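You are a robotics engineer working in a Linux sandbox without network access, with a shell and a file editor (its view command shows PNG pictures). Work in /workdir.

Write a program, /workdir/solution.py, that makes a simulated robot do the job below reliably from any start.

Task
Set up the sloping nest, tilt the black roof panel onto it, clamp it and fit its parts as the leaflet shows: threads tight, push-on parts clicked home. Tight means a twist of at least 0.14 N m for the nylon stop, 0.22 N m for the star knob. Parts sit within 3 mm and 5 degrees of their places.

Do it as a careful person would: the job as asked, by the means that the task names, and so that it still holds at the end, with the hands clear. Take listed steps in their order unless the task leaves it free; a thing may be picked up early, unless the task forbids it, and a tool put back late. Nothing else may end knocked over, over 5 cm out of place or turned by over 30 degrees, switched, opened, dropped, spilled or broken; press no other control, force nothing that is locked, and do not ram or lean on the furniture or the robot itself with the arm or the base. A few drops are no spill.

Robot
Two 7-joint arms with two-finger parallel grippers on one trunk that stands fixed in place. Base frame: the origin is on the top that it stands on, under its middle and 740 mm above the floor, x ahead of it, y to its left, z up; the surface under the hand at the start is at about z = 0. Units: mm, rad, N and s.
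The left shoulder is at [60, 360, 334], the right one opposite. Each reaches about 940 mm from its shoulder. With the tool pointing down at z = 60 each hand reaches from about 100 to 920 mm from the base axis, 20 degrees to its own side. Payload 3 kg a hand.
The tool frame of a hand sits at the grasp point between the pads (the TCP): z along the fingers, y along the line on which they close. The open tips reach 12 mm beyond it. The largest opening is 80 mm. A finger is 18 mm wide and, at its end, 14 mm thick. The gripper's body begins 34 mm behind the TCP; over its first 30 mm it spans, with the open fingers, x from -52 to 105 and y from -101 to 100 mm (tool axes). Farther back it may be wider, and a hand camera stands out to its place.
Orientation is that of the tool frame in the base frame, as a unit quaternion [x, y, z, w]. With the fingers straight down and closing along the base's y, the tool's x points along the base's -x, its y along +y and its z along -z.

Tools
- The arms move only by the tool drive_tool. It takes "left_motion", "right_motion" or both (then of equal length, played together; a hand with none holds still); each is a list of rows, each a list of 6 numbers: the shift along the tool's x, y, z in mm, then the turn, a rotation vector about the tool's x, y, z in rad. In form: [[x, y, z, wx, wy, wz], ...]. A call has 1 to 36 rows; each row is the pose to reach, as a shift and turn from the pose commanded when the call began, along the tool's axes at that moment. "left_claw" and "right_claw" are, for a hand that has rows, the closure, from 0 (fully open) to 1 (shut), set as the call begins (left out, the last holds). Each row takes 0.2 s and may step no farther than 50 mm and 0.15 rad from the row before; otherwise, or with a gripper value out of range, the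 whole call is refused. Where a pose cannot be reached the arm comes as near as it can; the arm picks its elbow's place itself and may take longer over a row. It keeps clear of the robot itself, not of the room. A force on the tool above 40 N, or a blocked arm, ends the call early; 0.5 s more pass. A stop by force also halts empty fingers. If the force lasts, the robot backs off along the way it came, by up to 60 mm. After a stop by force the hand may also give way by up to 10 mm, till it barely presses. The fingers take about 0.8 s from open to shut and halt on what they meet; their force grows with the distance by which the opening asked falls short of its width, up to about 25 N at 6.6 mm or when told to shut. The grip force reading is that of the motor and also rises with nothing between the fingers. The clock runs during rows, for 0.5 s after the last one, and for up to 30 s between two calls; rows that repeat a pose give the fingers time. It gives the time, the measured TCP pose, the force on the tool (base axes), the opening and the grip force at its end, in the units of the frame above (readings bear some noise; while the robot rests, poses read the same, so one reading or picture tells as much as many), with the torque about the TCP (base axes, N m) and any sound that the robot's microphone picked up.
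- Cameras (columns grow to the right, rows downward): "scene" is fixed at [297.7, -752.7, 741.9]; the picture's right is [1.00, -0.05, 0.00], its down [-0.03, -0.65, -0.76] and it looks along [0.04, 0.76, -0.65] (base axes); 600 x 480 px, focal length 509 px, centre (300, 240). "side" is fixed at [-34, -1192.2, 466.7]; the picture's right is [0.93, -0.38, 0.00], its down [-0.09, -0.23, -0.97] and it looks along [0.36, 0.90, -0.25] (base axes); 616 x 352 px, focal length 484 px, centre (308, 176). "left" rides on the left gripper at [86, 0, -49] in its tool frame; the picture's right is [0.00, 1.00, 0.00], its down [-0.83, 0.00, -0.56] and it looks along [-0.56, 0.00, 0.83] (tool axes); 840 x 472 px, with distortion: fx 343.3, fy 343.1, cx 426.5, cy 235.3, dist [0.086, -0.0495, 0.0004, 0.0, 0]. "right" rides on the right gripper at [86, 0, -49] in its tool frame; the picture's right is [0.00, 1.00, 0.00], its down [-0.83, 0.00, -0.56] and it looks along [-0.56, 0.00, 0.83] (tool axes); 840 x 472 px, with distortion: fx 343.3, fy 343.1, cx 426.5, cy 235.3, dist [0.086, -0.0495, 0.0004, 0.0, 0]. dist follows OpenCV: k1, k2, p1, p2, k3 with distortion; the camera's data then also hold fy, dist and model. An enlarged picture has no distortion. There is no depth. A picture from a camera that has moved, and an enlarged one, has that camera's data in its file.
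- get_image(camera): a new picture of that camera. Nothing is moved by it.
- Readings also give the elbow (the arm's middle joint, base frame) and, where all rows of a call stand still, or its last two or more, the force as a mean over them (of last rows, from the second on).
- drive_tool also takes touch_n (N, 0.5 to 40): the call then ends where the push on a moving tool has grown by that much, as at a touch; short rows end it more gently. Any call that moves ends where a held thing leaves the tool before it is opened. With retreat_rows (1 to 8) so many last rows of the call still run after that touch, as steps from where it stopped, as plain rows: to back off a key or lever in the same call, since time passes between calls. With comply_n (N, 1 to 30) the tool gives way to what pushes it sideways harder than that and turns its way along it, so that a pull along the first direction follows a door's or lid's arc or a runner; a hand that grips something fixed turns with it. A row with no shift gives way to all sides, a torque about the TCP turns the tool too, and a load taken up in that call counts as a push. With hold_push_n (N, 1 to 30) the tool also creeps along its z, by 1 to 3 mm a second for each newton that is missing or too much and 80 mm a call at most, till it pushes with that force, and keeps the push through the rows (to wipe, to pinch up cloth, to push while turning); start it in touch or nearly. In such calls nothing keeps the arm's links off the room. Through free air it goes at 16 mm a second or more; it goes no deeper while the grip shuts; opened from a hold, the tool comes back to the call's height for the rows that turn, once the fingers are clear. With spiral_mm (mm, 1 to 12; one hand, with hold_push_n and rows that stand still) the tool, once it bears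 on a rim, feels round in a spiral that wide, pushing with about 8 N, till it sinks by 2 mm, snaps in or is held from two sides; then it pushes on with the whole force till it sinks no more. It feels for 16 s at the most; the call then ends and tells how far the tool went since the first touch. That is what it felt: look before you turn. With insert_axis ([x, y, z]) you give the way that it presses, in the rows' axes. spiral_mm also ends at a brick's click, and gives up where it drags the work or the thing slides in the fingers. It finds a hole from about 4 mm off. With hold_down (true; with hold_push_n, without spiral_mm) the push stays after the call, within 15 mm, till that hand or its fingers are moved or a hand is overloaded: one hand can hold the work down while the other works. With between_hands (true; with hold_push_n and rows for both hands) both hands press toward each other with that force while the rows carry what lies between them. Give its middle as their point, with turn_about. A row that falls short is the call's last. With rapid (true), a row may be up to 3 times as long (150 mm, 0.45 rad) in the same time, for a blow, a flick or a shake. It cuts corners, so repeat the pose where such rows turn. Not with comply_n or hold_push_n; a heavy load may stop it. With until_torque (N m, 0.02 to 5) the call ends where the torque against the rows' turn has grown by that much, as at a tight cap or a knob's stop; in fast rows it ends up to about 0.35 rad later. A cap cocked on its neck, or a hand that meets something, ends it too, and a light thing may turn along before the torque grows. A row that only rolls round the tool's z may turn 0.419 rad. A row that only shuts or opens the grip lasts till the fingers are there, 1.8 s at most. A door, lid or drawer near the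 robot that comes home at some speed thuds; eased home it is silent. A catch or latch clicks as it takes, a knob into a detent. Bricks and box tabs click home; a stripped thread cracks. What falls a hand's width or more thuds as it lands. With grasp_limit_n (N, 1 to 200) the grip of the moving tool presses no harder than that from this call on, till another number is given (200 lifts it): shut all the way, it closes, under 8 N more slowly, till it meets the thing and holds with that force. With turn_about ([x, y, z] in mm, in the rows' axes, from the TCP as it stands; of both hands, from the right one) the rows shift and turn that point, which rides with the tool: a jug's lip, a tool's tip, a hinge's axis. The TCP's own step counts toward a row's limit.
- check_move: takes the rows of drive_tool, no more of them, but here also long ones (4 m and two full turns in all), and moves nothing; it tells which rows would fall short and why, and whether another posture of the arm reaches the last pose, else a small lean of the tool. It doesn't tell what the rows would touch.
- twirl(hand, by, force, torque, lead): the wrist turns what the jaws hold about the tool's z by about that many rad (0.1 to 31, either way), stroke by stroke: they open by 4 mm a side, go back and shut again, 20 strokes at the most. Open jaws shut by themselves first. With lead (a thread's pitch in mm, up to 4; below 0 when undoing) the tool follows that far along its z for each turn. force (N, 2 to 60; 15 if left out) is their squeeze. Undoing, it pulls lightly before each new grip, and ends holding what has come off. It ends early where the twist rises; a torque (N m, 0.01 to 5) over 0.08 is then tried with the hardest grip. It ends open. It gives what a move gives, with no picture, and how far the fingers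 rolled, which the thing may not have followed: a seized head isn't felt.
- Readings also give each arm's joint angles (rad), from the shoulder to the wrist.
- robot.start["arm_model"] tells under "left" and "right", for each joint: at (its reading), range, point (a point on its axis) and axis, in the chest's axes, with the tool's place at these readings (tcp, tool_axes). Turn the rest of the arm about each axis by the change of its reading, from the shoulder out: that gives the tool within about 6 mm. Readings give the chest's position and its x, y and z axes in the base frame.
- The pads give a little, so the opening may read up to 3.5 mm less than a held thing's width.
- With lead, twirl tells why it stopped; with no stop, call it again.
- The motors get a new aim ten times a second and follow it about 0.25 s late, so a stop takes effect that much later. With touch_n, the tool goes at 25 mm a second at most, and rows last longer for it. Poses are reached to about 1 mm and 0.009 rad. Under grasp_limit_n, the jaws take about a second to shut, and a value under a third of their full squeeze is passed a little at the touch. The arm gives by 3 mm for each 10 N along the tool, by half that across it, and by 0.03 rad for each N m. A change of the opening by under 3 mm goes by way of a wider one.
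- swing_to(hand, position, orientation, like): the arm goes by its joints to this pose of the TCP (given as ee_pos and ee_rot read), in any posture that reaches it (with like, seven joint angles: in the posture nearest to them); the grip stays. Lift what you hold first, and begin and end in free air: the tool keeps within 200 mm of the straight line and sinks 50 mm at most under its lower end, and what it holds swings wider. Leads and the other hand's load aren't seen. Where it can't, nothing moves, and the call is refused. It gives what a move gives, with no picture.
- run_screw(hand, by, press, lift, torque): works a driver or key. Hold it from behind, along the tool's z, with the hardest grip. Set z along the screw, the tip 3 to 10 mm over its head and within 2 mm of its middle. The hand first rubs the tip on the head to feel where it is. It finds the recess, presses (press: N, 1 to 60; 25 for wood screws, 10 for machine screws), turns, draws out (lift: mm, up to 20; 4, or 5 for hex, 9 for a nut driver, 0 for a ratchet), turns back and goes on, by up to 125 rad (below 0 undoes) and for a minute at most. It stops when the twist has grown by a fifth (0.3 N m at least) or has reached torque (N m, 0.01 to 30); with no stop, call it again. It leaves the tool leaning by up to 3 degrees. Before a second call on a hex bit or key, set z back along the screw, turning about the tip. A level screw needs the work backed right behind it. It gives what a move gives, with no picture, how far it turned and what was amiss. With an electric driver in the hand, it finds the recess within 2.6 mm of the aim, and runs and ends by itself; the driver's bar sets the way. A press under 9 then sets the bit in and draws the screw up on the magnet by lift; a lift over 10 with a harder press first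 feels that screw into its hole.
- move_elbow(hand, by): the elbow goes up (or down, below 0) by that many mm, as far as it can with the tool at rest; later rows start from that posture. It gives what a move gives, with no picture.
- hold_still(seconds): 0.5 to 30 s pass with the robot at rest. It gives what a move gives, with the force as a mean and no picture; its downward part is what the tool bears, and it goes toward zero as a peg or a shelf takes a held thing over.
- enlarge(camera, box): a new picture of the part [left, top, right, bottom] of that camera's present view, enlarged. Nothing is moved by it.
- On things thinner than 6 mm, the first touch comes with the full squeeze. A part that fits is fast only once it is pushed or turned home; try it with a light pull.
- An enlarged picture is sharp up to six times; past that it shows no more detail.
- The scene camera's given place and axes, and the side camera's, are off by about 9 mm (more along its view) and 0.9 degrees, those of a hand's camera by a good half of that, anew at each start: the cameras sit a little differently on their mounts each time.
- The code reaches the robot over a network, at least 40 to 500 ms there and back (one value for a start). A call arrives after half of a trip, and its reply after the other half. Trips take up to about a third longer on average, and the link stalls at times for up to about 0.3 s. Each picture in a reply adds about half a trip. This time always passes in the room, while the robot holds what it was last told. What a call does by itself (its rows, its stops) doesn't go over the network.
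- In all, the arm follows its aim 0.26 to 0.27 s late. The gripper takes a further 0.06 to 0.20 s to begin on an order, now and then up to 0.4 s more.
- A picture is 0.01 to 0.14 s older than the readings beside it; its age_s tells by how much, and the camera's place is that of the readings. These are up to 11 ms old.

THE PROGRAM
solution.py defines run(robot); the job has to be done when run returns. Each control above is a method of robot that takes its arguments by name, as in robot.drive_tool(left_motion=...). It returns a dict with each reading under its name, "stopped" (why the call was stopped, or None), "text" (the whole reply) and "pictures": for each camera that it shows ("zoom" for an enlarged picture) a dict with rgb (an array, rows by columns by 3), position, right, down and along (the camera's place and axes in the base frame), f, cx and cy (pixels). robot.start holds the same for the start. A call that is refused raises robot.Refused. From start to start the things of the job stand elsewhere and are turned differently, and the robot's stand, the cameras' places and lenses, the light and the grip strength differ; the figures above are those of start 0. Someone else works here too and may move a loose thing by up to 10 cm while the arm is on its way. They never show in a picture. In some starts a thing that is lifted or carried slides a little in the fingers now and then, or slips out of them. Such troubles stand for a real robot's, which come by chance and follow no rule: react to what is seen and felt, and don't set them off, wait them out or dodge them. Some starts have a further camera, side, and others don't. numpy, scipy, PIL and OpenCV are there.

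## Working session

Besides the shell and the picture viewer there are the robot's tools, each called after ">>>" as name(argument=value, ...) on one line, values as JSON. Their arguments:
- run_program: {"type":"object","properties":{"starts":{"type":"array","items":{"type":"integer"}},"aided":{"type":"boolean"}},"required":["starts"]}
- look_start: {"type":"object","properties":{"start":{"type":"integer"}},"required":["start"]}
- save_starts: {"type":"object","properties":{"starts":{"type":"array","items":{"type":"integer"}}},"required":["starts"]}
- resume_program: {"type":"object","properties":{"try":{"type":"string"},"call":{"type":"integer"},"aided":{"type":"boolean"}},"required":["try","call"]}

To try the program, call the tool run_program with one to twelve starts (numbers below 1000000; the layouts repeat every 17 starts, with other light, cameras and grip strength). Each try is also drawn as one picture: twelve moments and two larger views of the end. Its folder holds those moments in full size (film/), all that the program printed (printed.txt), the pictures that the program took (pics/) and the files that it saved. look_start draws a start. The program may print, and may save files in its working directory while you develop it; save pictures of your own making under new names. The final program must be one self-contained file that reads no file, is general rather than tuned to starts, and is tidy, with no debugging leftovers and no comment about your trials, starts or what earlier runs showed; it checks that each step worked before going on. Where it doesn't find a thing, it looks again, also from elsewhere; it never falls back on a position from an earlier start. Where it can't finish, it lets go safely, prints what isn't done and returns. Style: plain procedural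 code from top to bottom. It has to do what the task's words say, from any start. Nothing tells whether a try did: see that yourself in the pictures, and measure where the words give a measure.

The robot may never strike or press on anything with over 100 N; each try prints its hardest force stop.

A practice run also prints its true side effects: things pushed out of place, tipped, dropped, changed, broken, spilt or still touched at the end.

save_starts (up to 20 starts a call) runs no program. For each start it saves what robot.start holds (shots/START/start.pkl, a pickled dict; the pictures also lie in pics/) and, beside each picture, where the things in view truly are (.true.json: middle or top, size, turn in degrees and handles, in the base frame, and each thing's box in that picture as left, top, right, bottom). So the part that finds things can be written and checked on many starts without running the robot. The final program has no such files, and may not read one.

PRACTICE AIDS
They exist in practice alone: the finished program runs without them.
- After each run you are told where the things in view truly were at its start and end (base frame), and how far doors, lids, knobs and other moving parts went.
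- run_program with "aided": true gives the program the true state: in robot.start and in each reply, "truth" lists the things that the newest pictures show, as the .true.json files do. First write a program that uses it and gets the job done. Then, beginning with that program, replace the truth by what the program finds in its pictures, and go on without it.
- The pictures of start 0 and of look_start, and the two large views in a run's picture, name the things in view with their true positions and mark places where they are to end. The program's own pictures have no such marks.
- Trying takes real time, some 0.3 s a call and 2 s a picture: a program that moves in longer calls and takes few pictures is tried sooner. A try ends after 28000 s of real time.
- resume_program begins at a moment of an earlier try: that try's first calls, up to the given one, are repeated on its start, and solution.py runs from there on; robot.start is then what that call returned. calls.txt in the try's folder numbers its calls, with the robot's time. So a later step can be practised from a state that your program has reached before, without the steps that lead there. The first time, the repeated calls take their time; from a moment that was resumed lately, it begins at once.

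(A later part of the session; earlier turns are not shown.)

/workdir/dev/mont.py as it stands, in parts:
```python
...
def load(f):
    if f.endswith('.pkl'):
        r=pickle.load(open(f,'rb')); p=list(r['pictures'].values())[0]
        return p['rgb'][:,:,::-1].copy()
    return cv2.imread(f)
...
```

```bash
cd /workdir && cat src/debug.py src/t_all.py src/t_x.py mk.sh mkr.sh dev/off.py dev/t6.py; ls runs dev
```

```text
# ---- development logging
import pickle, sys, time
np.set_printoptions(precision=2, suppress=True, linewidth=200)
_log = open('log.txt', 'w'); _n = [0, 0]
def log(*a): print(*a, file=_log, flush=True)
def _stack():
    f = sys._getframe(2); names = []
    while f and f.f_code.co_name != 'run':
        if not f.f_code.co_name.startswith(('<', '_')): names.append(f.f_code.co_name)
        f = f.f_back
    return '/'.join(names[:4][::-1])
_command, _photograph, _can_reach = command, photograph, can_reach
def can_reach(hand, goal):
    _n[1] += 1; t = job['robot'].check_move(**rows_through(hand, line_to(hand, goal, 15)))['text']
    if 'fall short' in t: log(_n[1], _stack(), 'CANNOT', [l for l in t.split('\n') if 'short' in l], _show(goal), joints(hand))
    return 'fall short' not in t
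def command(name, **a):
    hand = a.get('hand') or ('left' if 'left_motion' in a else 'right')
    _n[1] += 1
    try: r = _command(name, **a)
    except Exception as e:
        log(_n[1], _stack(), name, 'REFUSED', e, np.array(a.get('position', 0)), np.array(a.get('like', 0))); _n[1] -= 1; raise
    ex = [l[:110] for l in r['text'].split('\n') if not l.startswith(('time_s', 'left_', 'right_', 'chest', 'left j', 'right j', 'stops so', 'head pan'))]
    T = tool(hand)
    log(_n[1], r['time_s'], _stack(), hand[0], {k: (round(v, 2) if isinstance(v, float) else v) for k, v in a.items() if not isinstance(v, (list, str))} or '', T[:3, 3], 'F', (T[:3, :3].T @ r[hand + '_contact_force']).round(1), 'M', T[:3, :3].T @ r[hand + '_wrist_torque'], 'w', r[hand + '_width'], r[hand + '_grip_force'], ex or '')
    return r
def photograph(hand, *a):
    p = _photograph(hand, *a); _n[0] += 1; _n[1] += 1
    d = {k: v for k, v in p.items() if k not in ('tone', 'fingers', 'rgb')}
    d['png'] = cv2.imencode('.png', p['rgb'])[1]; d['stack'] = _stack(); d['call'] = _n[1]
    d['job'] = {k: v for k, v in job.items() if k not in ('robot', 'readings')}
    d['job']['readings'] = {k: v for k, v in job['readings'].items() if k != 'pictures'}
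    pickle.dump(d, open('p%03d.pkl' % _n[0], 'wb')); log(_n[1], 'PIC', _n[0], _stack())
    return p
def _show(v):
    if isinstance(v, np.ndarray) and v.shape == (4, 4):
        return '<%s %s>' % (v[:3, 3].round(1), Rotation.from_matrix(v[:3, :3]).as_euler('xyz', degrees=True).round(1))
    if isinstance(v, dict): return '{%s %s}' % (v.get('kind', ''), _show(v['pose'])) if 'pose' in v else '{%s %s cost %.1f grasp %s q%s}' % (_show(v['part']), v['hand'], v['cost'], _show(v['grasp']), v['posture']) if 'part' in v else '{..}'
    if isinstance(v, (list, tuple)): return '(' + ', '.join(_show(x) for x in v[:6]) + ')'
    return str(round(v, 2) if isinstance(v, float) else v)
def _trace(name):
    f = globals()[name]
    def _g(*a, **k):
        t = time.process_time(); r = f(*a, **k); log('  =', name, _show(r), '%.1fs' % (time.process_time() - t)); return r
    globals()[name] = _g
import warnings; warnings.filterwarnings('ignore', message='Gimbal')
for _name in TRACE: _trace(_name)
TRACE=['fit_panel','fit_part_','plan_direct','plan_any','plan_strokes','confirm','discover','in_hand']
TRACE.remove('fit_part_')
def run(robot):
    begin(robot); find_nest(); calibrate(); find_panel(); survey()
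    print('missing',missing())
    for kind,place in NEST_STEPS: fit(kind,job['nest']@place)
    place_panel()
    for kind,place in CLAMP_STEPS: fit(kind,job['nest']@place)
    view_panel()
    for kind,place in PANEL_STEPS: fit(kind,job['panel']@place)
    view_panel()
    for hand in HANDS: make_room(hand,shift(900,0,0))
TRACE=[]
def run(robot):
    restore(robot); job['lens']={h:dict(f=343,cx=426,cy=235,size=(840,472)) for h in HANDS}
    hand='left'; start=job['panel']; grasp=PANEL_GRASP
    def see(tag,g):
        pose,sup=fit_panel([tool(hand)@inv(g)],[photograph(hand)],(3,3,3,3,3,3))
        print(tag,job['readings']['time_s'],_show(inv(pose)@tool(hand)),round(sup,2),opening(hand)); return inv(pose)@tool(hand)
    reach(hand, start @ grasp @ shift(0, 0, -15), 0.7)
    drive(hand, start @ grasp @ shift(0, 0, 2), 1.5, touch_n=2.5)
    g=see('touch',grasp)
    set_fingers(hand,0); g=see('shut',g)
    drive(hand, shift(0, 0, 12) @ start @ grasp, 3)
    for k in range(8):
        g=see('up',g); command('hold_still',seconds=1.5)
        if not holding(hand): return
    drive(hand, shift(30, 30, 70) @ start @ grasp, 10); g=see('high',g)
    for a in (30,60,90):
        drive(hand, shift(30, 30, 70) @ start @ turn('z',-a)@ grasp, 18); g=see('yaw',g)
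    for a in (15,30):
        drive(hand, shift(30, 30, 70+a) @ start @ turn('z',-90)@turn('y',-a)@ grasp, 18); g=see('tilt',g)
#!/bin/bash
# usage: mk.sh test_file   (dev build)   |  mk.sh final
cd /workdir/src
if [ "$1" = final ]; then cat [0-9]_*.py > ../solution.py; else cat [0-9]_*.py $1 debug.py > ../solution.py; fi
python -m py_compile ../solution.py && python -m pyflakes ../solution.py 2>/dev/null | head
#!/bin/bash
# usage: mkr.sh test_file run picture_number   (dev build that resumes with the job's state at that picture)
cd /workdir && ./mk.sh $1 && python - "$2" "$3" <<'PY'
import sys,pickle,base64,zlib
d=pickle.load(open('runs/%s/p%03d.pkl'%(sys.argv[1],int(sys.argv[2])),'rb'))
j={k:v for k,v in d['job'].items()}
st=pickle.load(open('shots/0/start.pkl','rb'))
open('solution.py','a').write('''
def restore(robot):
    import base64,zlib
    job.update(pickle.loads(zlib.decompress(base64.b64decode(%r)))); job['robot']=robot; _n[1]=%d
    command('hold_still',seconds=0.5)
'''%(base64.b64encode(zlib.compress(pickle.dumps(j))),d['call']))
print('resume at call',d['call'],d['stack'])
PY
"""offline helpers: exec the src files, load saved pictures"""
import glob,pickle,os,sys,re,json
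import numpy as np, cv2
np.set_printoptions(precision=2,suppress=True,linewidth=200)
import warnings; warnings.filterwarnings('ignore', message='Gimbal')
for _f in sorted(glob.glob('/workdir/src/[0-9]_*.py')):
    exec(compile(open(_f).read(),_f,'exec'))
def rundir(s):
    return s if os.path.isdir(s) else sorted(glob.glob('/workdir/runs/*'+s))[-1]
def pic(run,n,state=False):
    d=pickle.load(open('%s/p%03d.pkl'%(rundir(run),n),'rb'))
    d['rgb']=cv2.imdecode(d.pop('png'),1); d['n']=n
    if state: job.clear(); job.update(d['job'])
    return develop(d)
def npics(run): return len(glob.glob(rundir(run)+'/p???.pkl'))
def show(v):
    return '<%s %s>' % (v[:3, 3].round(1), Rotation.from_matrix(v[:3, :3]).as_euler('xyz', degrees=True).round(1))
def draw(p,items=(),text='',up=1):
    im=p['rgb'][:,:,::-1].copy()
    if up!=1: im=cv2.resize(im,None,fx=up,fy=up,interpolation=cv2.INTER_CUBIC)
    for it in items:
        form,pose=it[:2]
        i,px,_=visible_edges(p,form,pose)
        for u,v in (px+0.5)*up-0.5: im[int(round(v)),int(round(u))]=(255,0,255) if len(it)<4 else it[3]
        if len(it)>2 and len(px): cv2.putText(im,it[2],tuple(int(x*up) for x in px.max(0)),0,0.4,(0,255,255),1)
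    cv2.putText(im,str(p.get('n',''))+' '+text,(5,15),0,0.5,(0,255,255),1)
    return im
def montage(ims,cols,scale,out='/workdir/v/a.png'):
    ims=[cv2.resize(im,None,fx=scale,fy=scale,interpolation=cv2.INTER_AREA if scale<1 else cv2.INTER_CUBIC) if scale!=1 else im for im in ims]
    h=max(i.shape[0] for i in ims); w=max(i.shape[1] for i in ims)
    ims=[np.pad(i,((0,h-i.shape[0]),(0,w-i.shape[1]),(0,0))) for i in ims]
    while len(ims)%cols: ims.append(ims[0]*0)
    cv2.imwrite(out,np.vstack([np.hstack(ims[i:i+cols]) for i in range(0,len(ims),cols)]))
def parse(t):
    v=[float(x) for x in re.findall(r'-?\d+\.?\d*',re.search(r'<.*?>',t).group(0))]
    return frame(Rotation.from_euler('xyz',v[3:6],degrees=True).as_matrix(),v[:3])
def truth(start):
    out={}
    for f in glob.glob('/workdir/shots/%d/pics/*.true.json'%(start%17)):
        for t in json.load(open(f))['things']: out[(t['name'],tuple(t['centre']))]=t
    return list(out.values())
if __name__=='__main__':
    run,cols,scale=sys.argv[1],int(sys.argv[2]),float(sys.argv[3])
    montage([draw(p,text=p['stack'][-50:]) for p in (pic(run,int(n)) for n in sys.argv[4:])],cols,scale)
exec(open('/workdir/dev/off.py').read().split("if __name__")[0])
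import time
base=pickle.load(open('/workdir/dev/job2.pkl','rb'))
PANEL_PLACE = shift(-0.7, 0, 27.8)
def world(s):
    f='/workdir/dev/job%d.pkl'%s
    if os.path.exists(f): job.update(pickle.load(open(f,'rb')))
    else:
        job.update(base); T=truth(s); c=[t for t in T if 'panel' in t['name']][0]['centre']
        job['nest']=shift(c[0]+35,c[1]-355,0)@NEST_RISE; job['panel']=shift(c[0],c[1],35)@turn('z',90)
        job['loose']=[dict(kind=t['name'],pose=shift(*t['centre'][:2],0)@turn('z',t['yaw']+{'clamp bar':-90,'star knob':30}.get(t['name'],0))) for t in T if t['name'] in KINDS]
    job.update(fitted=[],failed=[],dice=np.random.default_rng(0))
    for h in HANDS: job['readings'][h+'_joint angles']=parked(h,(900,0,0))[0]
def go(hand,q,goal,w,load=None):
    job['readings'][hand+'_width']=w; t=''
    for h,p in ((other(hand),parked(other(hand),wrist_of(goal))[0]),(hand,q)):
        if np.abs(joints(h)-p).max()>(0.2 if h!=hand else 0):
            t0=time.time(); r=plan_route(h,p,load if h==hand else None); job['readings'][h+'_joint angles']=p
            t+='!NOROUTE'+h if r is None else '~%d/%.0fs'%(len(r),time.time()-t0) if len(r)>3 or time.time()-t0>3 else ''
    return t
#MAIN
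for s in map(int,sys.argv[1:]):
    world(s)
    out=[]; t0=time.time()
    for steps in (NEST_STEPS,CLAMP_STEPS,PANEL_STEPS):
        if steps is CLAMP_STEPS: job['panel']=job['nest']@PANEL_PLACE
        for kind,place in steps:
            place=(job['panel'] if steps is PANEL_STEPS else job['nest'])@place
            txt=kind.split()[-1][:3]+':'
            for k in range(3):
                parts=[p for p in job['loose'] if p['kind']==kind]
                if not parts: break
                plan=plan_direct(parts,place); direct=bool(plan)
                plan=plan or next(filter(None,map(plan_any,parts)),None)
                if not plan: txt+='NOPICK%s'%parts[0]['pose'][:2,3].round(); forget(parts[0]); break
                part,hand,grasp,q=(plan[k] for k in ('part','hand','grasp','posture'))
                txt+=go(hand,q,part['pose']@grasp,plan['width']); forget(part)
                txt+=hand[0].upper()+('%.0f'%lean(grasp,DOWN) if lean(grasp,DOWN)>1 else '')+('(%.0f)'%plan['cost'] if plan['cost']>7 else '')+('f' if abs(q[4])>2 else '')+('g%.1f'%plan['gap'] if not direct and plan['gap']<6 else '')
                if direct:
                    pl=[place@turn('z',a) for a in KINDS[kind]['alike']]; qs,c=placing(hand,kind,pl,[grasp]*len(pl)); i=c.argmin()
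                    txt+=go(hand,qs[i],pl[i]@grasp,30,load_box(kind,grasp))
                    if 'torque' in KINDS[kind]:
                        y=np.degrees(np.arctan2(-grasp[1,1],-grasp[0,1])); st=plan_strokes(hand,kind,pl[i]@turn('z',y)@shift(0,0,5)); txt+='[%d,%d]'%st if st else '[NOSTROKE]'
                    break
                rest=plan_rest(hand,kind,grasp,place)
                if not rest: txt+='NOREST'; break
                txt+=go(hand,rest[1],rest[0]@grasp,30,load_box(kind,grasp))
                txt+='>%s'%rest[0][:2,3].round().astype(int); job['loose'].append(dict(kind=kind,pose=rest[0]))
            else: txt+='FAIL'
            if not re.fullmatch(r'...:([LR]\d*)?',txt): out.append(txt)
            job['fitted'].append(dict(kind=kind,pose=place))
    print(s,job['nest'][:2,3].round(),' '.join(out),'%.0fs'%(time.time()-t0),flush=True)
dev:
dims.py
dims2.py
dims3.py
exp.py
he.py
job1.pkl
job11.pkl
job14.pkl
job2.pkl
job3.pkl
job5.pkl
job7.pkl
job8.pkl
kin.py
lib0.py
mont.py
off.py
panfit.py
sfm.pkl
sfm.py
t1.py
t10.py
t11.py
t12.py
t2.py
t3.py
t4.py
t5.py
t6.py
t7.py
t8.py
t9.py
tri.py
vis.py

runs:
002_start0
003_start0
004_start0
005_start0
006_start0
007_start0
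007_start1
007_start21
007_start3
008_start0
009_start0
010_start1
010_start11
010_start14
010_start2
010_start3
010_start5
010_start7
010_start8
011_start1
012_start1
013_start1
014_start0
014_start1
014_start3
015_start0
```

```bash
cd /workdir && ls runs/014_start0 | head -30; ls start0/pics; python dev/off.py 014_start0 2 1 1 14 38 39
```

```text
calls.txt
film
film.png
log.txt
p001.pkl
p002.pkl
p003.pkl
p004.pkl
p005.pkl
p006.pkl
p007.pkl
p008.pkl
p009.pkl
p010.pkl
p011.pkl
p012.pkl
p013.pkl
p014.pkl
p015.pkl
p016.pkl
p017.pkl
p018.pkl
p019.pkl
p020.pkl
p021.pkl
p022.pkl
p023.pkl
p024.pkl
p025.pkl
p026.pkl
000_left.json
000_left.png
000_right.json
000_right.png
000_scene.json
000_scene.png
000_side.json
000_side.png
```

View /workdir/v/a.png

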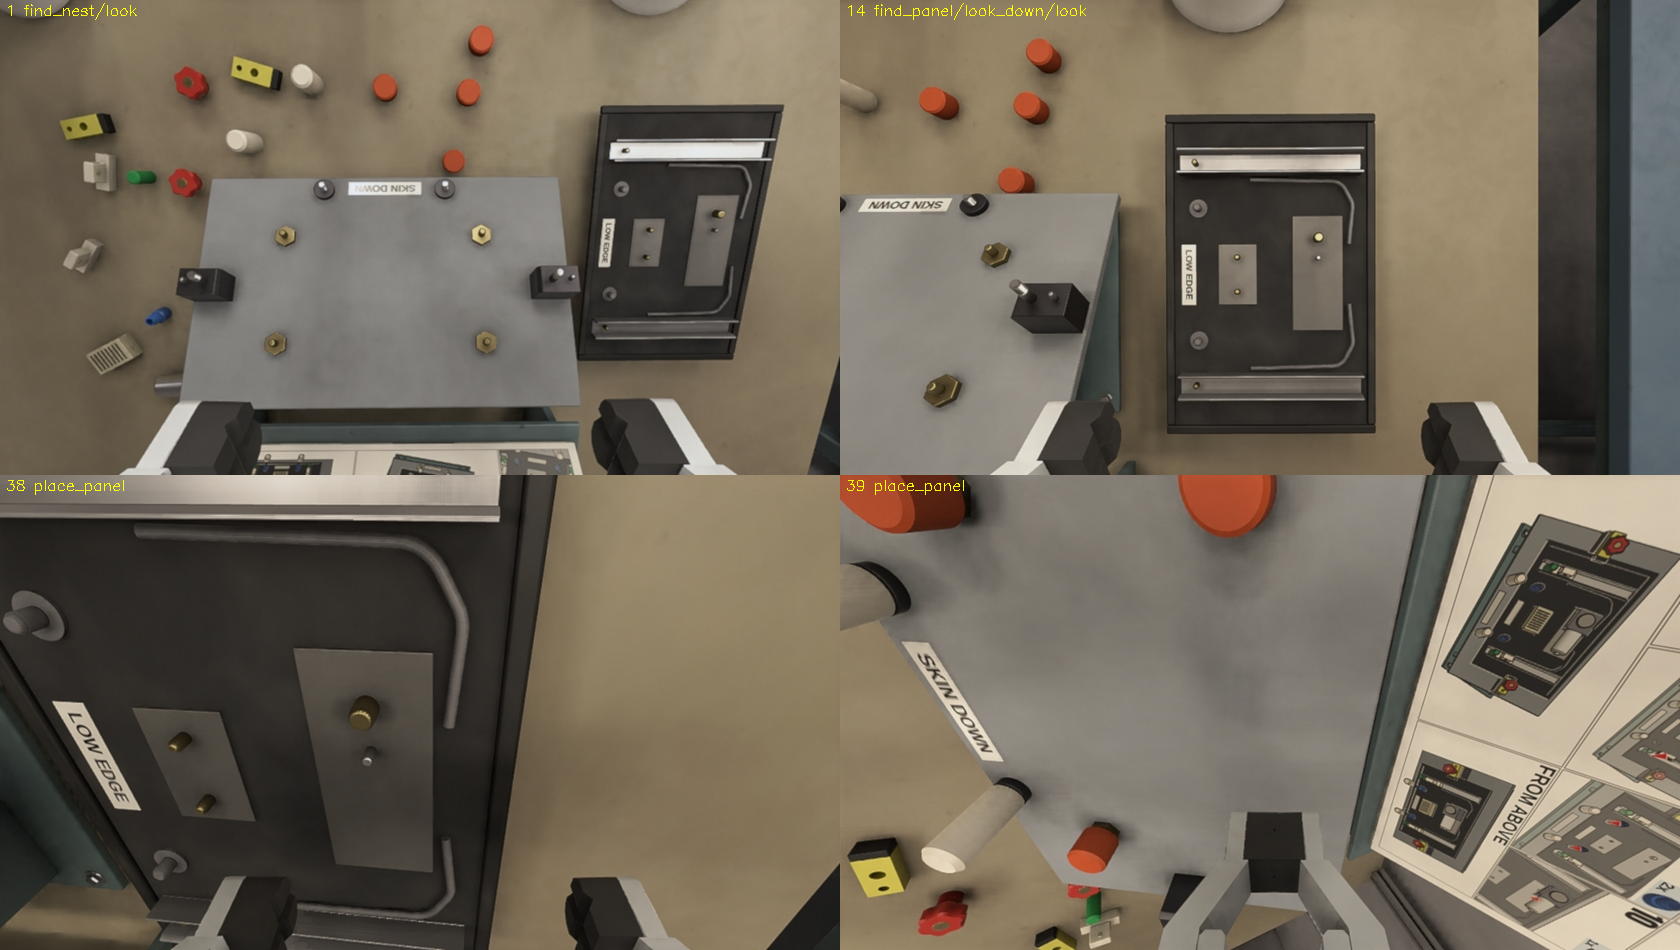

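View /workdir/start0/pics/000_scene.png

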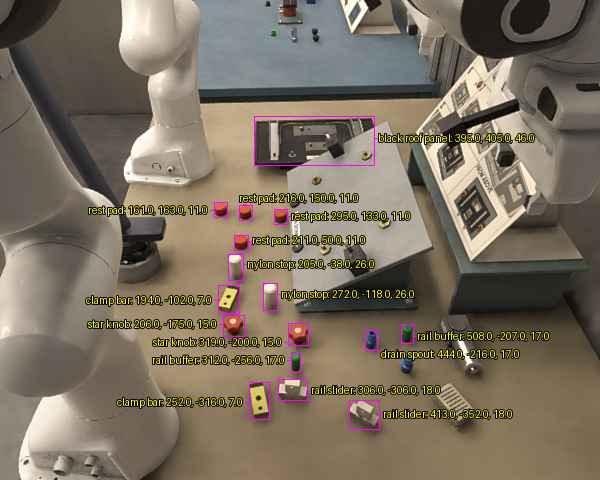

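```bash
cd /workdir && grep -v PIC runs/015_start0/log.txt | cut -c1-200 | head -30; cat runs/015_start0/printed.txt | head -20; for s in 1 3; do grep place_panel runs/014_start$s/log.txt | cut -c1-200 | tail -22 | head -14; done; python -c "
import json,glob
for f in glob.glob('shots/0/pics/*scene.true.json'):
    d=json.load(open(f)); print([t for t in d['things'] if 'panel' in t['name'] or 'motor' in t['name']]); print({k:v for k,v in d.items() if k!='things'})
"
```

```text
295 594.9 restore r {'seconds': 0.5} [ 237.4 -947.2  319.3] F [-0.4  0.1 -0.6] M [-0.01  0.01  0.02] w 37.4 0.0 
296 596.2 reach/drive l  [376.  483.8  65.1] F [-0.1  0.2 -0.6] M [-0.    0.01  0.04] w 71.5 0.1 
297 597.0 reach/drive l  [376.5 480.9  65. ] F [0.1 0.4 0.6] M [-0.02 -0.02  0.01] w 71.5 0.1 
298 597.8 reach/drive l  [376.7 483.3  65.1] F [ 0.6 -0.6 -0.9] M [-0.    0.02 -0.  ] w 71.5 0.1 
299 598.6 reach/drive l  [375.7 482.5  64.9] F [ 0.5 -0.2  0. ] M [-0.01 -0.01  0.01] w 71.5 0.0 
300 601.9 drive l {'touch_n': 2.5} [376.7 480.1  49.5] F [ 1.1 -0.   0.5] M [0. 0. 0.] w 71.6 0.1 ['stopped in row 12 (left hand): the force on the tool changed by as much as was asked; the commanded 
302 603.9 set_fingers/stay l {'left_claw': 1.0} [376.8 480.5  50.3] F [ 1.4 -0.7 -8.9] M [0.38 0.11 0.07] w 61.3 24.8 
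304 605.7 drive l  [375.8 480.9  61. ] F [-0.2  1.4  5.3] M [-0.38  0.11 -0.03] w 61.3 25.3 
306 607.9  r {'seconds': 1.5} [ 237.4 -947.2  319.3] F [ 0.5 -0.8  0.2] M [-0.02  0.   -0.  ] w 37.4 0.1 
308 610.2  r {'seconds': 1.5} [ 237.4 -947.2  319.3] F [-0.3  0.3 -0.7] M [-0.02 -0.01 -0.03] w 37.4 0.0 
310 612.5  r {'seconds': 1.5} [ 237.4 -947.2  319.3] F [ 0.3  0.1 -0.4] M [ 0.03 -0.02  0.04] w 37.4 0.0 
312 614.8  r {'seconds': 1.5} [ 237.4 -947.2  319.3] F [-0.3 -0.  -0.7] M [-0.01 -0.   -0.02] w 37.4 0.1 
314 617.0  r {'seconds': 1.5} [ 237.4 -947.2  319.3] F [ 0.  -0.   0.3] M [-0.02  0.04  0.04] w 37.4 0.0 
316 619.3  r {'seconds': 1.5} [ 237.3 -947.2  319.3] F [0.7 0.1 1.1] M [-0.03  0.01  0.  ] w 37.4 0.1 
318 621.6  r {'seconds': 1.5} [ 237.3 -947.2  319.3] F [-0.5  0.3 -0.5] M [ 0.03 -0.02  0.03] w 37.4 0.0 
320 623.9  r {'seconds': 1.5} [ 237.3 -947.2  319.3] F [ 0.6  0.2 -0.9] M [-0.02 -0.01 -0.03] w 37.4 0.1 
321 626.1 drive l  [406.  511.8 121.2] F [-0.1  1.2  4.8] M [-0.43  0.1   0.  ] w 61.3 24.8 
323 628.9 drive l  [445.4 508.9 118.4] F [0.6 0.5 6.4] M [-0.35  0.07 -0.02] w 61.3 25.0 
325 631.9 drive l  [482.4 489.2 120.1] F [0.3 1.1 5.5] M [-0.46  0.1  -0.05] w 61.3 25.3 
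327 634.7 drive l  [501.1 455.6 121. ] F [-0.4  0.5  5.1] M [-0.42  0.05 -0.02] w 61.3 25.3 
329 636.6 drive l  [493.6 454.  154.7] F [-0.8 -0.9  5.2] M [-0.41  0.06  0.02] w 61.3 25.0 
331 639.2 drive l  [484.6 454.7 185.5] F [ 0.2 -3.   5.3] M [-0.27  0.07  0.02] w 61.3 25.0 
touch 601.9 <[75.  18.6 14.4] [-174.1   -0.2   90.1]> 0.77 71.6
shut 603.9 <[75.9 18.6 15.8] [-174.7    0.3   90.2]> 0.78 61.3
up 605.7 <[75.6 18.6 15.4] [-174.7    0.    90.1]> 0.8 61.3
up 607.9 <[75.6 18.6 15.6] [-174.7    0.    90.1]> 0.8 61.3
up 610.2 <[75.6 18.6 15.4] [-174.7   -0.    90.1]> 0.81 61.3
up 612.5 <[75.6 18.6 15.4] [-174.7    0.    90.1]> 0.8 61.3
up 614.8 <[75.6 18.5 15.3] [-174.6   -0.    90.1]> 0.78 61.3
up 617.0 <[75.6 18.5 15.4] [-174.6   -0.    90.1]> 0.8 61.3
up 619.3 <[75.6 18.6 15.5] [-174.6   -0.    90.1]> 0.8 61.3
up 621.6 <[75.6 18.5 15.4] [-174.6   -0.    90.1]> 0.79 61.3
high 626.1 <[75.9 18.7 15.5] [-174.7    0.1   90.1]> 0.8 61.3
yaw 628.9 <[75.7 18.5 15.5] [-174.6    0.2   90. ]> 0.82 61.3
yaw 631.9 <[75.3 18.2 16. ] [-175.6    2.1   89.7]> 0.28 61.3
yaw 634.7 <[75.9 17.7 14.5] [-174.7    2.6   89.3]> 0.25 61.3
tilt 636.6 <[75.2 17.8 15. ] [-175.2    2.2   89.2]> 0.25 61.3
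tilt 639.2 <[75.3 17.9 14.1] [-174.5    1.3   88.9]> 0.25 61.3
386 765.9 place_panel/reach/drive l  [325.8 631.5  64.6] F [-0.5 -0.5 -0. ] M [-0.   -0.02  0.01] w 71.2 0.1 
387 766.7 place_panel/reach/drive l  [326.8 632.8  64.6] F [-0.  -0.5  0.1] M [-0.    0.02 -0.03] w 71.2 0.0 
388 767.5 place_panel/reach/drive l  [325.7 632.3  64.4] F [ 0.4 -0.1  0.6] M [ 0.01 -0.   -0.02] w 71.2 0.1 
389 770.9 place_panel/drive l {'touch_n': 2.5} [326.1 629.9  49.4] F [ 0.1  0.5 -0.3] M [ 0.   -0.01 -0.03] w 71.1 0.2 ['stopped in row 12 (left hand): the force on the tool changed by as much as was 
390 772.7 place_panel/set_fingers/stay l {'left_claw': 1.0} [326.2 630.   50.2] F [-2.5  0.5 -3.1] M [ 0.3  -0.16  0.04] w 61.1 31.5 
391 774.4 place_panel/drive l  [326.3 630.3  63.6] F [0.2 1.4 5. ] M [-0.4   0.09 -0.03] w 61.1 31.2 
392 776.8 place_panel/drive l  [371.9 676.  125.2] F [0.4 1.6 6. ] M [-0.45  0.1   0.01] w 61.1 30.7 
393 781.7 place_panel/drive l  [422.2 638.6 215.7] F [ 0.7 -0.1 -0.2] M [ 0.01 -0.   -0.01] w 0.0 23.9 ['heard: thud', 'stopped in row 22 (left hand): the held thing left the tool; the commanded pose 
394 788.6 place_panel/drive l  [447.2 219.1 264. ] F [ 0.6 -0.3 -0. ] M [-0.   -0.02 -0.06] w 0.0 24.1 
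395 790.4 place_panel/drive l  [407.5 219.2 228.5] F [ 0.4 -0.7 -0.6] M [0. 0. 0.] w 0.0 24.0 
396 PIC 43 place_panel
397 791.4 place_panel/reach/drive l  [409.2 218.9 218.8] F [-0.6  0.3  0. ] M [ 0.01 -0.03  0.03] w 0.0 24.3 
398 792.2 place_panel/reach/drive l  [409.5 218.8 220.9] F [-0.6 -0.4 -0.7] M [ 0.01 -0.01 -0.02] w 0.0 24.7 
399 793.0 place_panel/reach/drive l  [408.4 218.5 219.6] F [ 0.1 -0.1  0.2] M [ 0.01 -0.02  0.04] w 0.0 24.0 
300 644.0 place_panel/reach/drive l  [374.9 581.7  64.5] F [-1.1 -0.6 -0.9] M [ 0.01 -0.03  0.  ] w 70.8 0.1 
301 644.9 place_panel/reach/drive l  [376.6 581.7  65.6] F [-0.4 -0.3  0. ] M [ 0.03 -0.   -0.  ] w 70.8 0.0 
302 648.4 place_panel/drive l {'touch_n': 2.5} [374.2 580.1  49.6] F [-0.4 -1.1  0.3] M [ 0.03  0.01 -0.03] w 70.8 0.1 ['stopped in row 13 (left hand): the force on the tool changed by as much as was 
303 650.3 place_panel/set_fingers/stay l {'left_claw': 1.0} [374.4 580.4  50.3] F [-0.1 -1.9 -3.6] M [0.03 0.11 0.07] w 60.8 23.1 
304 652.0 place_panel/drive l  [375.2 580.3  63.4] F [ 0.1 -0.1  5.7] M [-0.41  0.09 -0.01] w 61.1 22.4 
305 654.8 place_panel/drive l  [425.5 625.1 123.7] F [-0.8  0.7  5.7] M [-0.42  0.1   0.02] w 61.1 22.8 
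306 659.5 place_panel/drive l  [470.  591.5 211.8] F [ 0.1 -0.  -0.4] M [-0.03  0.02 -0.02] w 0.3 18.0 ['heard: thud', 'stopped in row 20 (left hand): the held thing left the tool; the commanded pose 
307 666.5 place_panel/drive l  [501.5 170.2 262. ] F [-0.2 -0.4  0.4] M [ 0.02 -0.01  0.04] w 0.3 18.2 
308 668.4 place_panel/drive l  [456.3 167.3 228.3] F [-0.4 -0.5  0.2] M [ 0.03 -0.01 -0.01] w 0.3 17.3 
309 PIC 39 place_panel
310 669.9 place_panel/reach/drive l  [457.5 168.1 219.6] F [ 1.2 -0.4 -0.8] M [-0.03 -0.02 -0.01] w 0.3 18.1 
311 671.0 place_panel/reach/drive l  [456.2 168.7 219.2] F [ 0.1 -1.   0.1] M [-0.03  0.05 -0.01] w 0.3 18.2 
312 672.0 place_panel/reach/drive l  [457.6 169.8 219. ] F [ 0.1 -0.   0.1] M [ 0.01 -0.04 -0.02] w 0.3 18.0 
313 673.0 place_panel/reach/drive l  [456.8 169.1 220.1] F [ 0.1  0.5 -0.6] M [-0.04  0.01 -0.  ] w 0.3 17.6 
[{'name': 'black roof panel', 'centre': [395.0, 405.0, 46.0], 'size': [320.0, 210.0, 21.0], 'yaw': 0.0, 'tilt': 0, 'foot_top_z': [35.0, 56.0], 'box': [254, 116, 374, 165]}]
{'time_s': 0.0}
```

```bash
cd /workdir && for s in 0 1 3; do echo "== $s"; grep -E "in hand|plan_direct \{|plan_any \{" runs/014_start$s/log.txt | cut -c1-75 | awk '/plan_/{k=$3" "$4} /in hand/{print k, $0}' | tr -s ' ' | tr '\n' ';'; echo; done; grep -n "heard" runs/014_start1/log.txt | cut -c1-60,120-220 | head -20
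```

```text
== 0
{{rest pad in hand <[ 1.9 -1. -1. ] [-0.1 -0.5 0. ]>;{{rest pad in hand <[ 2.1 0.6 -2.6] [ 0.1 -0.3 0. ]>;{{rest pad in hand <[1.4 0.9 0.2] [ 0.1 -0.5 0. ]>;{{rest pad in hand <[ 2.5 -0. -3.4] [ 0. -0.1 0. ]>;{{nylon stop in hand <[-0.3 0.4 0.5] [1.8 0.9 0. ]>;{{nylon stop in hand <[-0.2 0.4 0.5] [-0.2 2.2 -0. ]>;{{nylon stop panel in hand <[ 0.7 -1.3 -0.1] [-1.1 0.7 -0.5]> 0.11751194611652879;{{clamp bar in hand <[-0.1 1.9 -3.3] [ 3.3 0. -0. ]>;{{clamp bar in hand <[-0. -1. -0.2] [-0.4 0.1 0. ]>;{{star knob in hand <[-0.5 0.1 0.9] [ 0.2 0.5 -0. ]>;{{star knob in hand <[ 0.4 0.6 -1.1] [ 0.5 -0.6 0. ]>;{{rail buffer in hand <[0.7 1.9 0.2] [-0.1 0. -0. ]>;{{rail buffer in hand <[ 0.3 -1.3 -0.5] [-0.8 -0.4 0. ]>;{{rail slider in hand <[ 0.1 0.7 -0.8] [ 0.9 -0.2 0.1]>;{{rail slider in hand <[-0.6 -0.4 -1.1] [1.1 0.2 0.3]>;{{drain spout in hand <[ 1.6 -1. 1.2] [-0.9 -0.9 0. ]>;{{drain spout in hand <[-0.2 0.3 -1.6] [-2.6 -0.6 0. ]>;{{motor <[ in hand <[ 0.3 0.6 -0.4] [3.8 0. 0. ]>;{{control box in hand <[-0.2 -1.7 -1.1] [-0.2 0.1 0.1]>;
== 1
{{rest pad in hand <[ 2. -0.4 -0.3] [-0. -0.5 -0. ]>;{{rest pad in hand <[ 1.1 -0.1 -1.4] [ 0.1 -0.7 0. ]>;{{rest pad in hand <[ 0.1 -1.2 -1.2] [-0.4 0.2 0. ]>;{{rest pad in hand <[-2. 1.2 -1.3] [0.4 0.4 0. ]>;{{nylon stop in hand <[-3.3 -0.9 12.1] [ 0.6 -2.3 -0. ]>;{{nylon stop in hand <[0.6 0. 0.4] [ 0. -1.9 -0. ]>;{{nylon stop panel in hand <[-0.6 0.5 -0.4] [ 1.4 -0.2 0.1]> 0.05279093890202891;{{clamp bar in hand <[ 0.2 -0.9 -4.7] [0.1 0.2 0.1]>;{{clamp bar in hand <[ 0.1 0.6 -1.4] [1. 0. 0.]>;{{star knob in hand <[ 0. -0.4 -0.2] [ 0. -0.2 0. ]>;{{star knob in hand <[ 0.7 -0.6 -0.4] [-0.4 -0.6 -0.1]>;{{rail buffer in hand <[ 0.9 -0.1 0.1] [ 0.1 -1. -0. ]>;{{rail buffer in hand <[0.4 0.6 0.5] [ 0.6 -0. -0. ]>;{{rail slider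 in hand <[-0.2 0.9 -0.4] [0.4 0.2 0. ]>;{{rail slider in hand <[ 0.1 -0.7 -1.2] [-1.1 0.1 0. ]>;{{drain spout in hand <[-0. 0.3 0.8] [0.5 0.1 0. ]>;{{drain spout in hand <[-0.3 1.5 0.1] [0.6 0.2 0. ]>;{{motor <[494. in hand <[-0.3 0. -0.5] [-0.8 -0. -0.4]>;{{control box in hand <[ 0.4 1.5 -0.1] [3.2 0. 0.1]>;
== 3
{{rest pad in hand <[ 0.7 -0.2 -1. ] [ 0. -0.6 0. ]>;{{rest pad in hand <[ 0.1 0.3 -0.9] [-0. 0.3 -0. ]>;{{rest pad in hand <[-0.5 0.1 -0.7] [0.1 0.2 0. ]>;{{rest pad in hand <[ 0.5 -0.2 0.4] [ 0. 0.6 -0. ]>;{{nylon stop in hand <[-1. -0.4 -0.1] [ 1.2 -4.5 -0. ]>;{{nylon stop in hand <[-0.4 -0.7 1.6] [ 0.2 -0.4 0. ]>;{{nylon stop panel in hand <[ 0.9 -0.7 0.6] [0.7 0.7 0.7]> 0.09452438394720364;{{clamp bar in hand <[-0. 0.8 -1.9] [ 1.1 0. -0. ]>;{{clamp bar in hand <[ 0.6 2.7 -0.1] [1. 0. 0.1]>;{{star knob in hand <[-0.4 0. -0.5] [-0.2 0.4 0. ]>;{{star knob in hand <[-0.7 0.9 0.3] [ 0.5 -0. -0. ]>;{{rail buffer in hand <[-1.3 -0.2 -1.1] [ 0.4 0.5 -0. ]>;{{rail buffer in hand <[1.1 2.3 0.7] [ 1.5 -0.9 -0. ]>;{{rail slider in hand <[-0.3 1.1 -1.2] [ 1.3 -0.2 0. ]>;{{rail slider in hand <[ 0.3 1.7 -1.3] [ 0.6 0.3 -0.1]>;{{drain spout in hand <[-0.2 0.1 2.8] [ 2.5 -1.6 -0. ]>;{{drain spout in hand <[0.5 0.4 0. ] [ 0. -0.1 -0. ]>;{{motor <[ in hand <[ 0.2 0.4 -1.3] [-0.6 -0. 0.2]>;{{control box in hand <[-0.1 -1.5 -1.1] [-0.1 0.2 -0. ]>;
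98:92 158.7 fit/insert/stay r {'hold_push_n': 10} [421.3 3100.8 ['heard: snap']
126:116 191.0 fit/insert/stay r {'hold_push_n': 10} [420.9   30.9 ['heard: snap']
195:175 303.7 fit/insert/stay r {'hold_push_n': 18, 'spiral_1   0.02] w 26.9 31.1 ['the right tool went since the first touch: [3.5, -0.6, -6.5]', 'heard: snap',
243:215 364.5 fit/insert/stay r {'hold_push_n': 10} [316.6   30.9 ['heard: snap']
526:393 781.7 place_panel/drive l  [422.2 638.6 215.7] F [ 0d', 'stopped in row 22 (left hand): the held thing left the tool; the commanded pose is now the measu
1139:903 1933.8 fit/pick/travel/swing r  [299.3 206.3 271. ]d: thud']
1140:904 1936.3 fit/pick/travel/swing r  [ 470.  -220.4  300d: thud']
```

```bash
cd /workdir && ls v | head -80; ls runs/002_start0 runs/002_start0/pics | head -60; ls *.md *.txt 2>/dev/null
```

```text
a.png
b.png
c.png
d.png
scenes0.png
scenes1.png
scenes2.png
runs/002_start0:
calls.txt
film
film.png
leaf.pkl
leafz0.pkl
leafz1.pkl
leafz2.pkl
leafz3.pkl
leafz4.pkl
leafz5.pkl
leafz6.pkl
leafz7.pkl
leafz8.pkl
nest.pkl
panel.pkl
parts.pkl
pics
printed.txt
solution.py

runs/002_start0/pics:
000_left.json
000_left.png
000_right.json
000_right.png
000_scene.json
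000_scene.png
000_side.json
000_side.png
003_left.json
003_left.png
004_zoom.json
004_zoom.png
005_zoom.json
005_zoom.png
006_zoom.json
006_zoom.png
007_zoom.json
007_zoom.png
008_zoom.json
008_zoom.png
009_zoom.json
009_zoom.png
010_zoom.json
010_zoom.png
011_zoom.json
011_zoom.png
012_zoom.json
012_zoom.png
015_left.json
015_left.png
017_left.json
017_left.png
019_right.json
019_right.png
```

```bash
cd /workdir && python - <<'E'
import cv2,numpy as np
ims=[cv2.imread('runs/002_start0/pics/%03d_zoom.png'%i) for i in range(4,13)]
print([i.shape for i in ims])
ims=[cv2.resize(i,(620,348),interpolation=cv2.INTER_AREA) for i in ims]
m=np.vstack([np.hstack(ims[i:i+3]) for i in (0,3,6)])
cv2.imwrite('v/a.png',m[::-1,::-1])
E
```

```text
[(475, 840, 3), (475, 840, 3), (475, 840, 3), (475, 840, 3), (475, 840, 3), (475, 840, 3), (475, 840, 3), (475, 840, 3), (475, 840, 3)]
```

View /workdir/v/a.png

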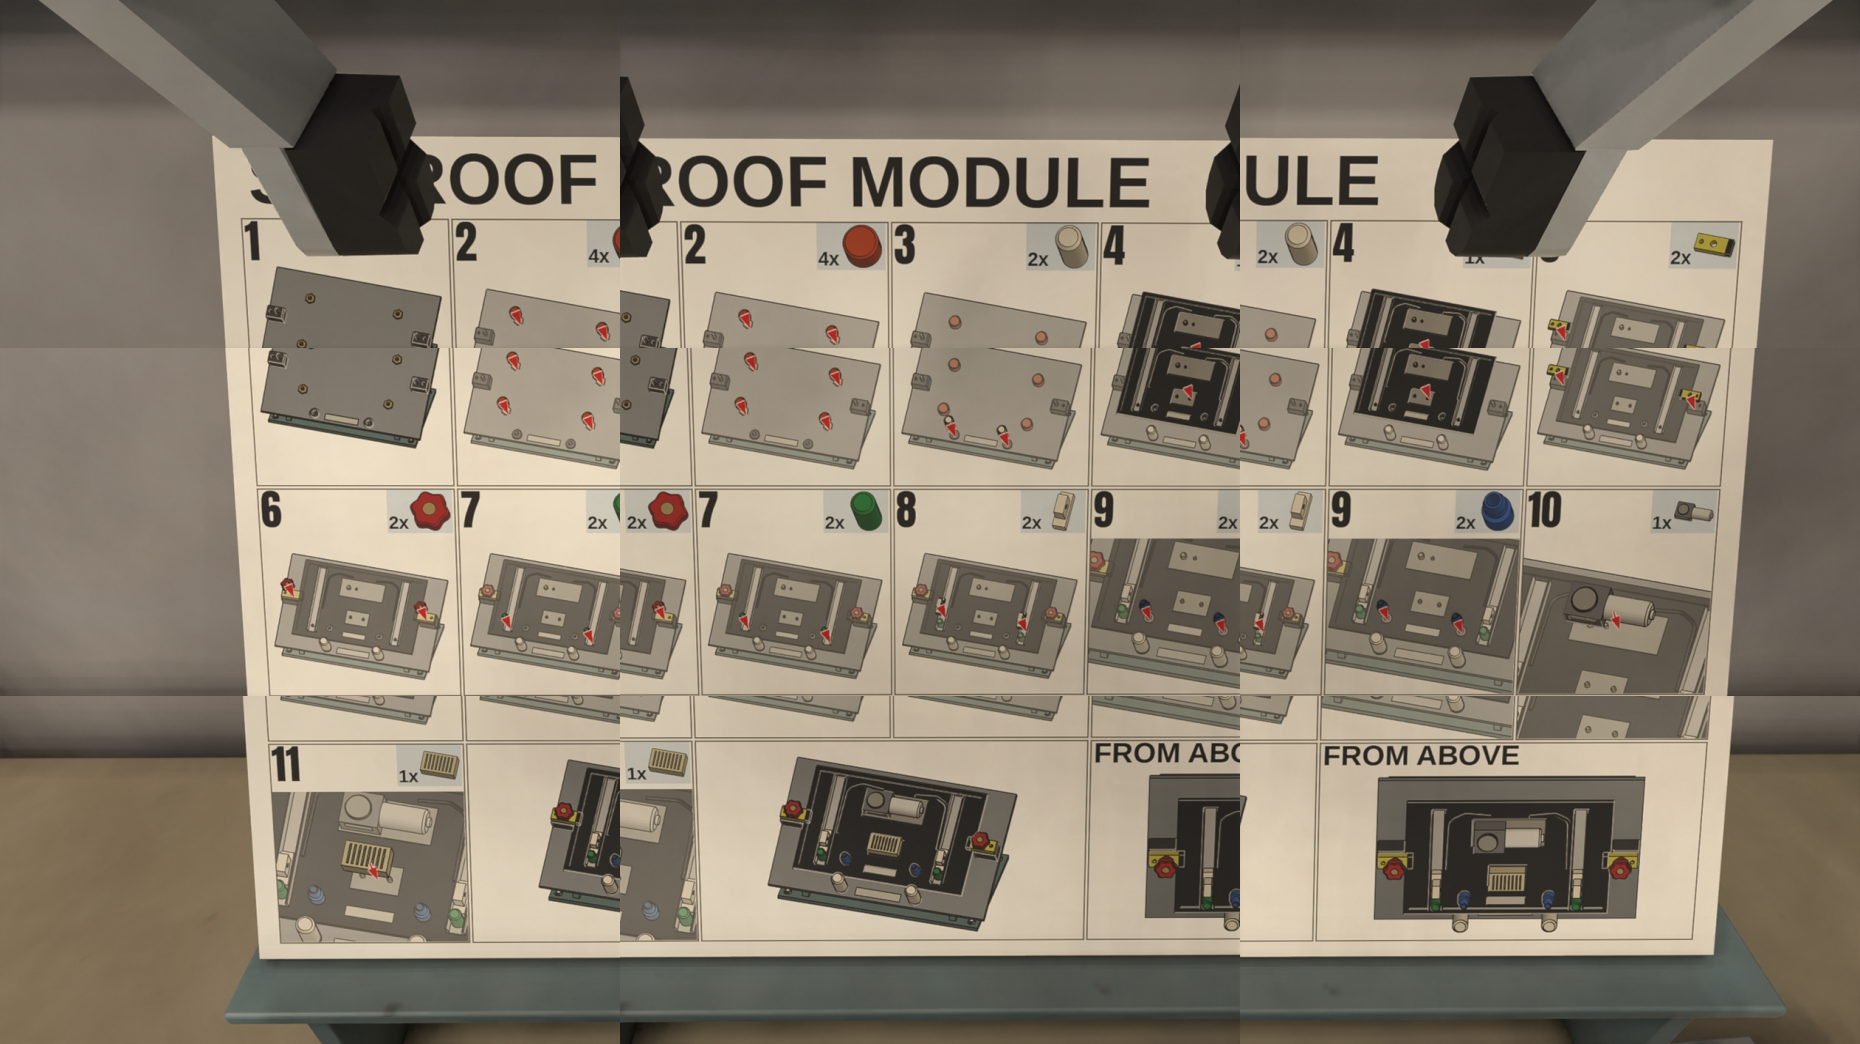

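```bash
cd /workdir && cat dev/t12.py; grep -A12 "in hand" runs/014_start3/log.txt | sed -n '1,14p;57,76p' | cut -c1-230
```

```text
exec(open('/workdir/dev/off.py').read().split("if __name__")[0])
def cases(runs):
    for run in runs:
        L=open(rundir(run)+'/log.txt').read().split('\n')
        for i,l in enumerate(L):
            if '= plan_' in l and '{{' in l: kind=re.search(r'{{(.*?) <',l).group(1); grasp=parse(l.split('grasp')[1])
            if 'PIC' in l and 'in_hand' in l: yield run,int(l.split()[2]),kind,grasp
#MAIN
out={}; ims=[]
for run,n,kind,grasp in cases(sys.argv[1:]):
    p=pic(run,n,True); now=p['tool']; form=KINDS[kind]['shape']; exp=now@inv(grasp)
    a,m0=fit_part(kind,[exp],[p],(0.3,0.2,0.3,0.1,0.5,0.1),now,[])
    poses=[now@turn('y',t)@inv(grasp) for t in range(-48,49,4)]
    g=likely_poses(form,poses,grid(now[:3,0],24,now[:3,2],24,1)+14*now[:3,2],p,0.7,4)
    b,m1=fit_part(kind,g,[p],(2,0.5,2,0.5,4,0.5),now,[])
    d=lambda x:(moved(inv(now)@x,form['middle'])-moved(inv(grasp),form['middle']))[[0,2]].round(1).tolist()
    out.setdefault(kind,[]).append('%.2f%s %.2f%s'%(m0,d(a),m1,d(b)))
    if m0<0.62: ims.append(draw(p,[(form,a),(form,b,'',(0,255,0))],kind+' %.2f %.2f'%(m0,m1))[:,170:670])
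for k,v in out.items(): print(k,' | '.join(v).replace(', ',','))
montage(ims[:8],4,0.7)
   in hand <[ 0.7 -0.2 -1. ] [ 0.  -0.6  0. ]>
86 162.8 fit/insert/reach/drive r  [462.2 259.4 172.8] F [-1.  -0.2 -0.7] M [-0.01  0.04  0.02] w 27.5 23.3 
87 163.8 fit/insert/reach/drive r  [463.5 260.3 174. ] F [ 0.6 -0.3  0.1] M [ 0.02 -0.    0.01] w 27.5 23.0 
88 164.7 fit/insert/reach/drive r  [463.1 260.6 174. ] F [-0.2 -0.4  1. ] M [ 0.02  0.05 -0.  ] w 27.5 23.2 
89 165.7 fit/insert/reach/drive r  [462.6 259.3 174. ] F [0.1 0.7 0. ] M [ 0.   -0.01  0.02] w 27.5 23.1 
90 166.7 fit/insert/reach/drive r  [462.7 260.3 174.5] F [-0.2 -0.5  1.3] M [-0.01  0.01  0.  ] w 27.5 22.8 
91 169.5 fit/insert/drive r {'touch_n': 4} [470.9 260.  161.4] F [2.4 0.7 2.1] M [ 0.01 -0.12  0.03] w 27.5 23.3 ['heard: snap', 'stopped in row 9 (right hand): the force on the tool changed by as much as was asked; the commanded 
   h touch <[ 0.6 -0.1 -0.8] [-0.  -0.2 -0.1]>
92 171.9 fit/insert/stay r {'hold_push_n': 10} [470.9 260.  161.4] F [ 5.6 -5.2 -8.7] M [ 0.06 -0.02  0.04] w 27.5 22.8 
   h push <[ 0.6 -0.1 -0.8] [ 0.1 -0.3  0.3]>
93 173.5 fit/set_fingers/stay r {'right_claw': 0.53} [471.1 260.  161.4] F [ 0.9 -0.2 -0. ] M [-0.02 -0.01 -0.03] w 38.4 0.1 
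94 175.4 fit/drive r  [458.9 260.7 209.9] F [-0.4 -0.1  0.1] M [ 0.01 -0.01 -0.  ] w 38.4 0.0 
95 PIC 22 fit/seen_at
--
   in hand <[-1.  -0.4 -0.1] [ 1.2 -4.5 -0. ]>
190 321.5 fit/insert/reach/drive r  [305.9 222.2  93.3] F [ 0.   0.1 -0. ] M [ 0.01  0.   -0.01] w 23.4 22.8 
191 322.5 fit/insert/reach/drive r  [306.2 223.   93.2] F [-0.5  0.8 -0.1] M [ 0.03 -0.01 -0.02] w 23.4 23.1 
192 323.5 fit/insert/reach/drive r  [304.9 223.4  94.7] F [ 0.2 -1.3  0. ] M [-0.01 -0.02 -0.  ] w 23.4 23.1 
193 324.4 fit/insert/reach/drive r  [304.9 223.1  93.5] F [-0.   0.5  0.6] M [0.   0.03 0.03] w 23.4 23.6 
194 325.3 fit/insert/reach/drive r  [305.8 223.2  93.3] F [ 0.7 -0.3 -0.6] M [-0.03  0.02  0.04] w 23.4 22.9 
195 326.9 fit/insert/drive r {'touch_n': 4} [308.6 224.3  90. ] F [-0.5 -0.1 -0.2] M [ 0.   -0.02 -0.05] w 23.4 22.4 ['stopped in row 4 (right hand): the force on the tool changed by as much as was asked; the commanded pose now l'
   h touch <[ 1.5 -0.   9.4] [ 0.  -0.2 -0. ]>
196 329.3 fit/insert/stay r {'hold_push_n': 10} [308.2 225.3  89.5] F [ -1.2   2.2 -10.6] M [-0.07 -0.08 -0.  ] w 23.4 23.1 
   h push <[2.  0.9 9.2] [-0.2  0.   0.2]>
197 332.9 fit/insert/stay r {'hold_push_n': 18, 'spiral_mm': 4} [310.5 220.6  84.5] F [ 1.  -0.6 -0.3] M [ 0.02  0.02 -0.05] w 23.3 22.5 ['the right tool went since the first touch: [2.3, -4.9, -5.0]', 'stopped in row 4 (right han
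   h spiral <[-2.3 -0.9  3.7] [ 0.  -0.1  0.2]>
198 334.1 fit/set_fingers/stay r {'right_claw': 0.57} [310.5 220.6  84.4] F [-0.8  0.4  0.4] M [-0.03 -0.   -0.  ] w 34.2 0.0 
--
   in hand <[-0.4 -0.7  1.6] [ 0.2 -0.4  0. ]>
248 486.0 fit/insert/reach/drive r  [306.8  81.7  90.8] F [-0.5 -0.3  0.1] M [ 0.03 -0.02  0.01] w 23.1 23.3 
249 486.9 fit/insert/reach/drive r  [305.5  80.8  91.8] F [ 0.1 -0.  -0.8] M [ 0.02  0.01 -0.01] w 23.1 22.6 
250 488.5 fit/insert/drive r {'touch_n': 4} [307.1  81.1  87.8] F [-0.6 -0.7 -0.7] M [0.03 0.   0.03] w 23.1 23.4 ['stopped in row 4 (right hand): the force on the tool changed by as much as was asked; the commanded pose now l']
   h touch <[0.2 0.2 9.8] [-0.4  0.3  0.3]>
251 490.9 fit/insert/stay r {'hold_push_n': 10} [310.3  80.6  84.1] F [ 3.7 -2.7 -9.1] M [0.   0.05 0.03] w 23.1 22.9 
```

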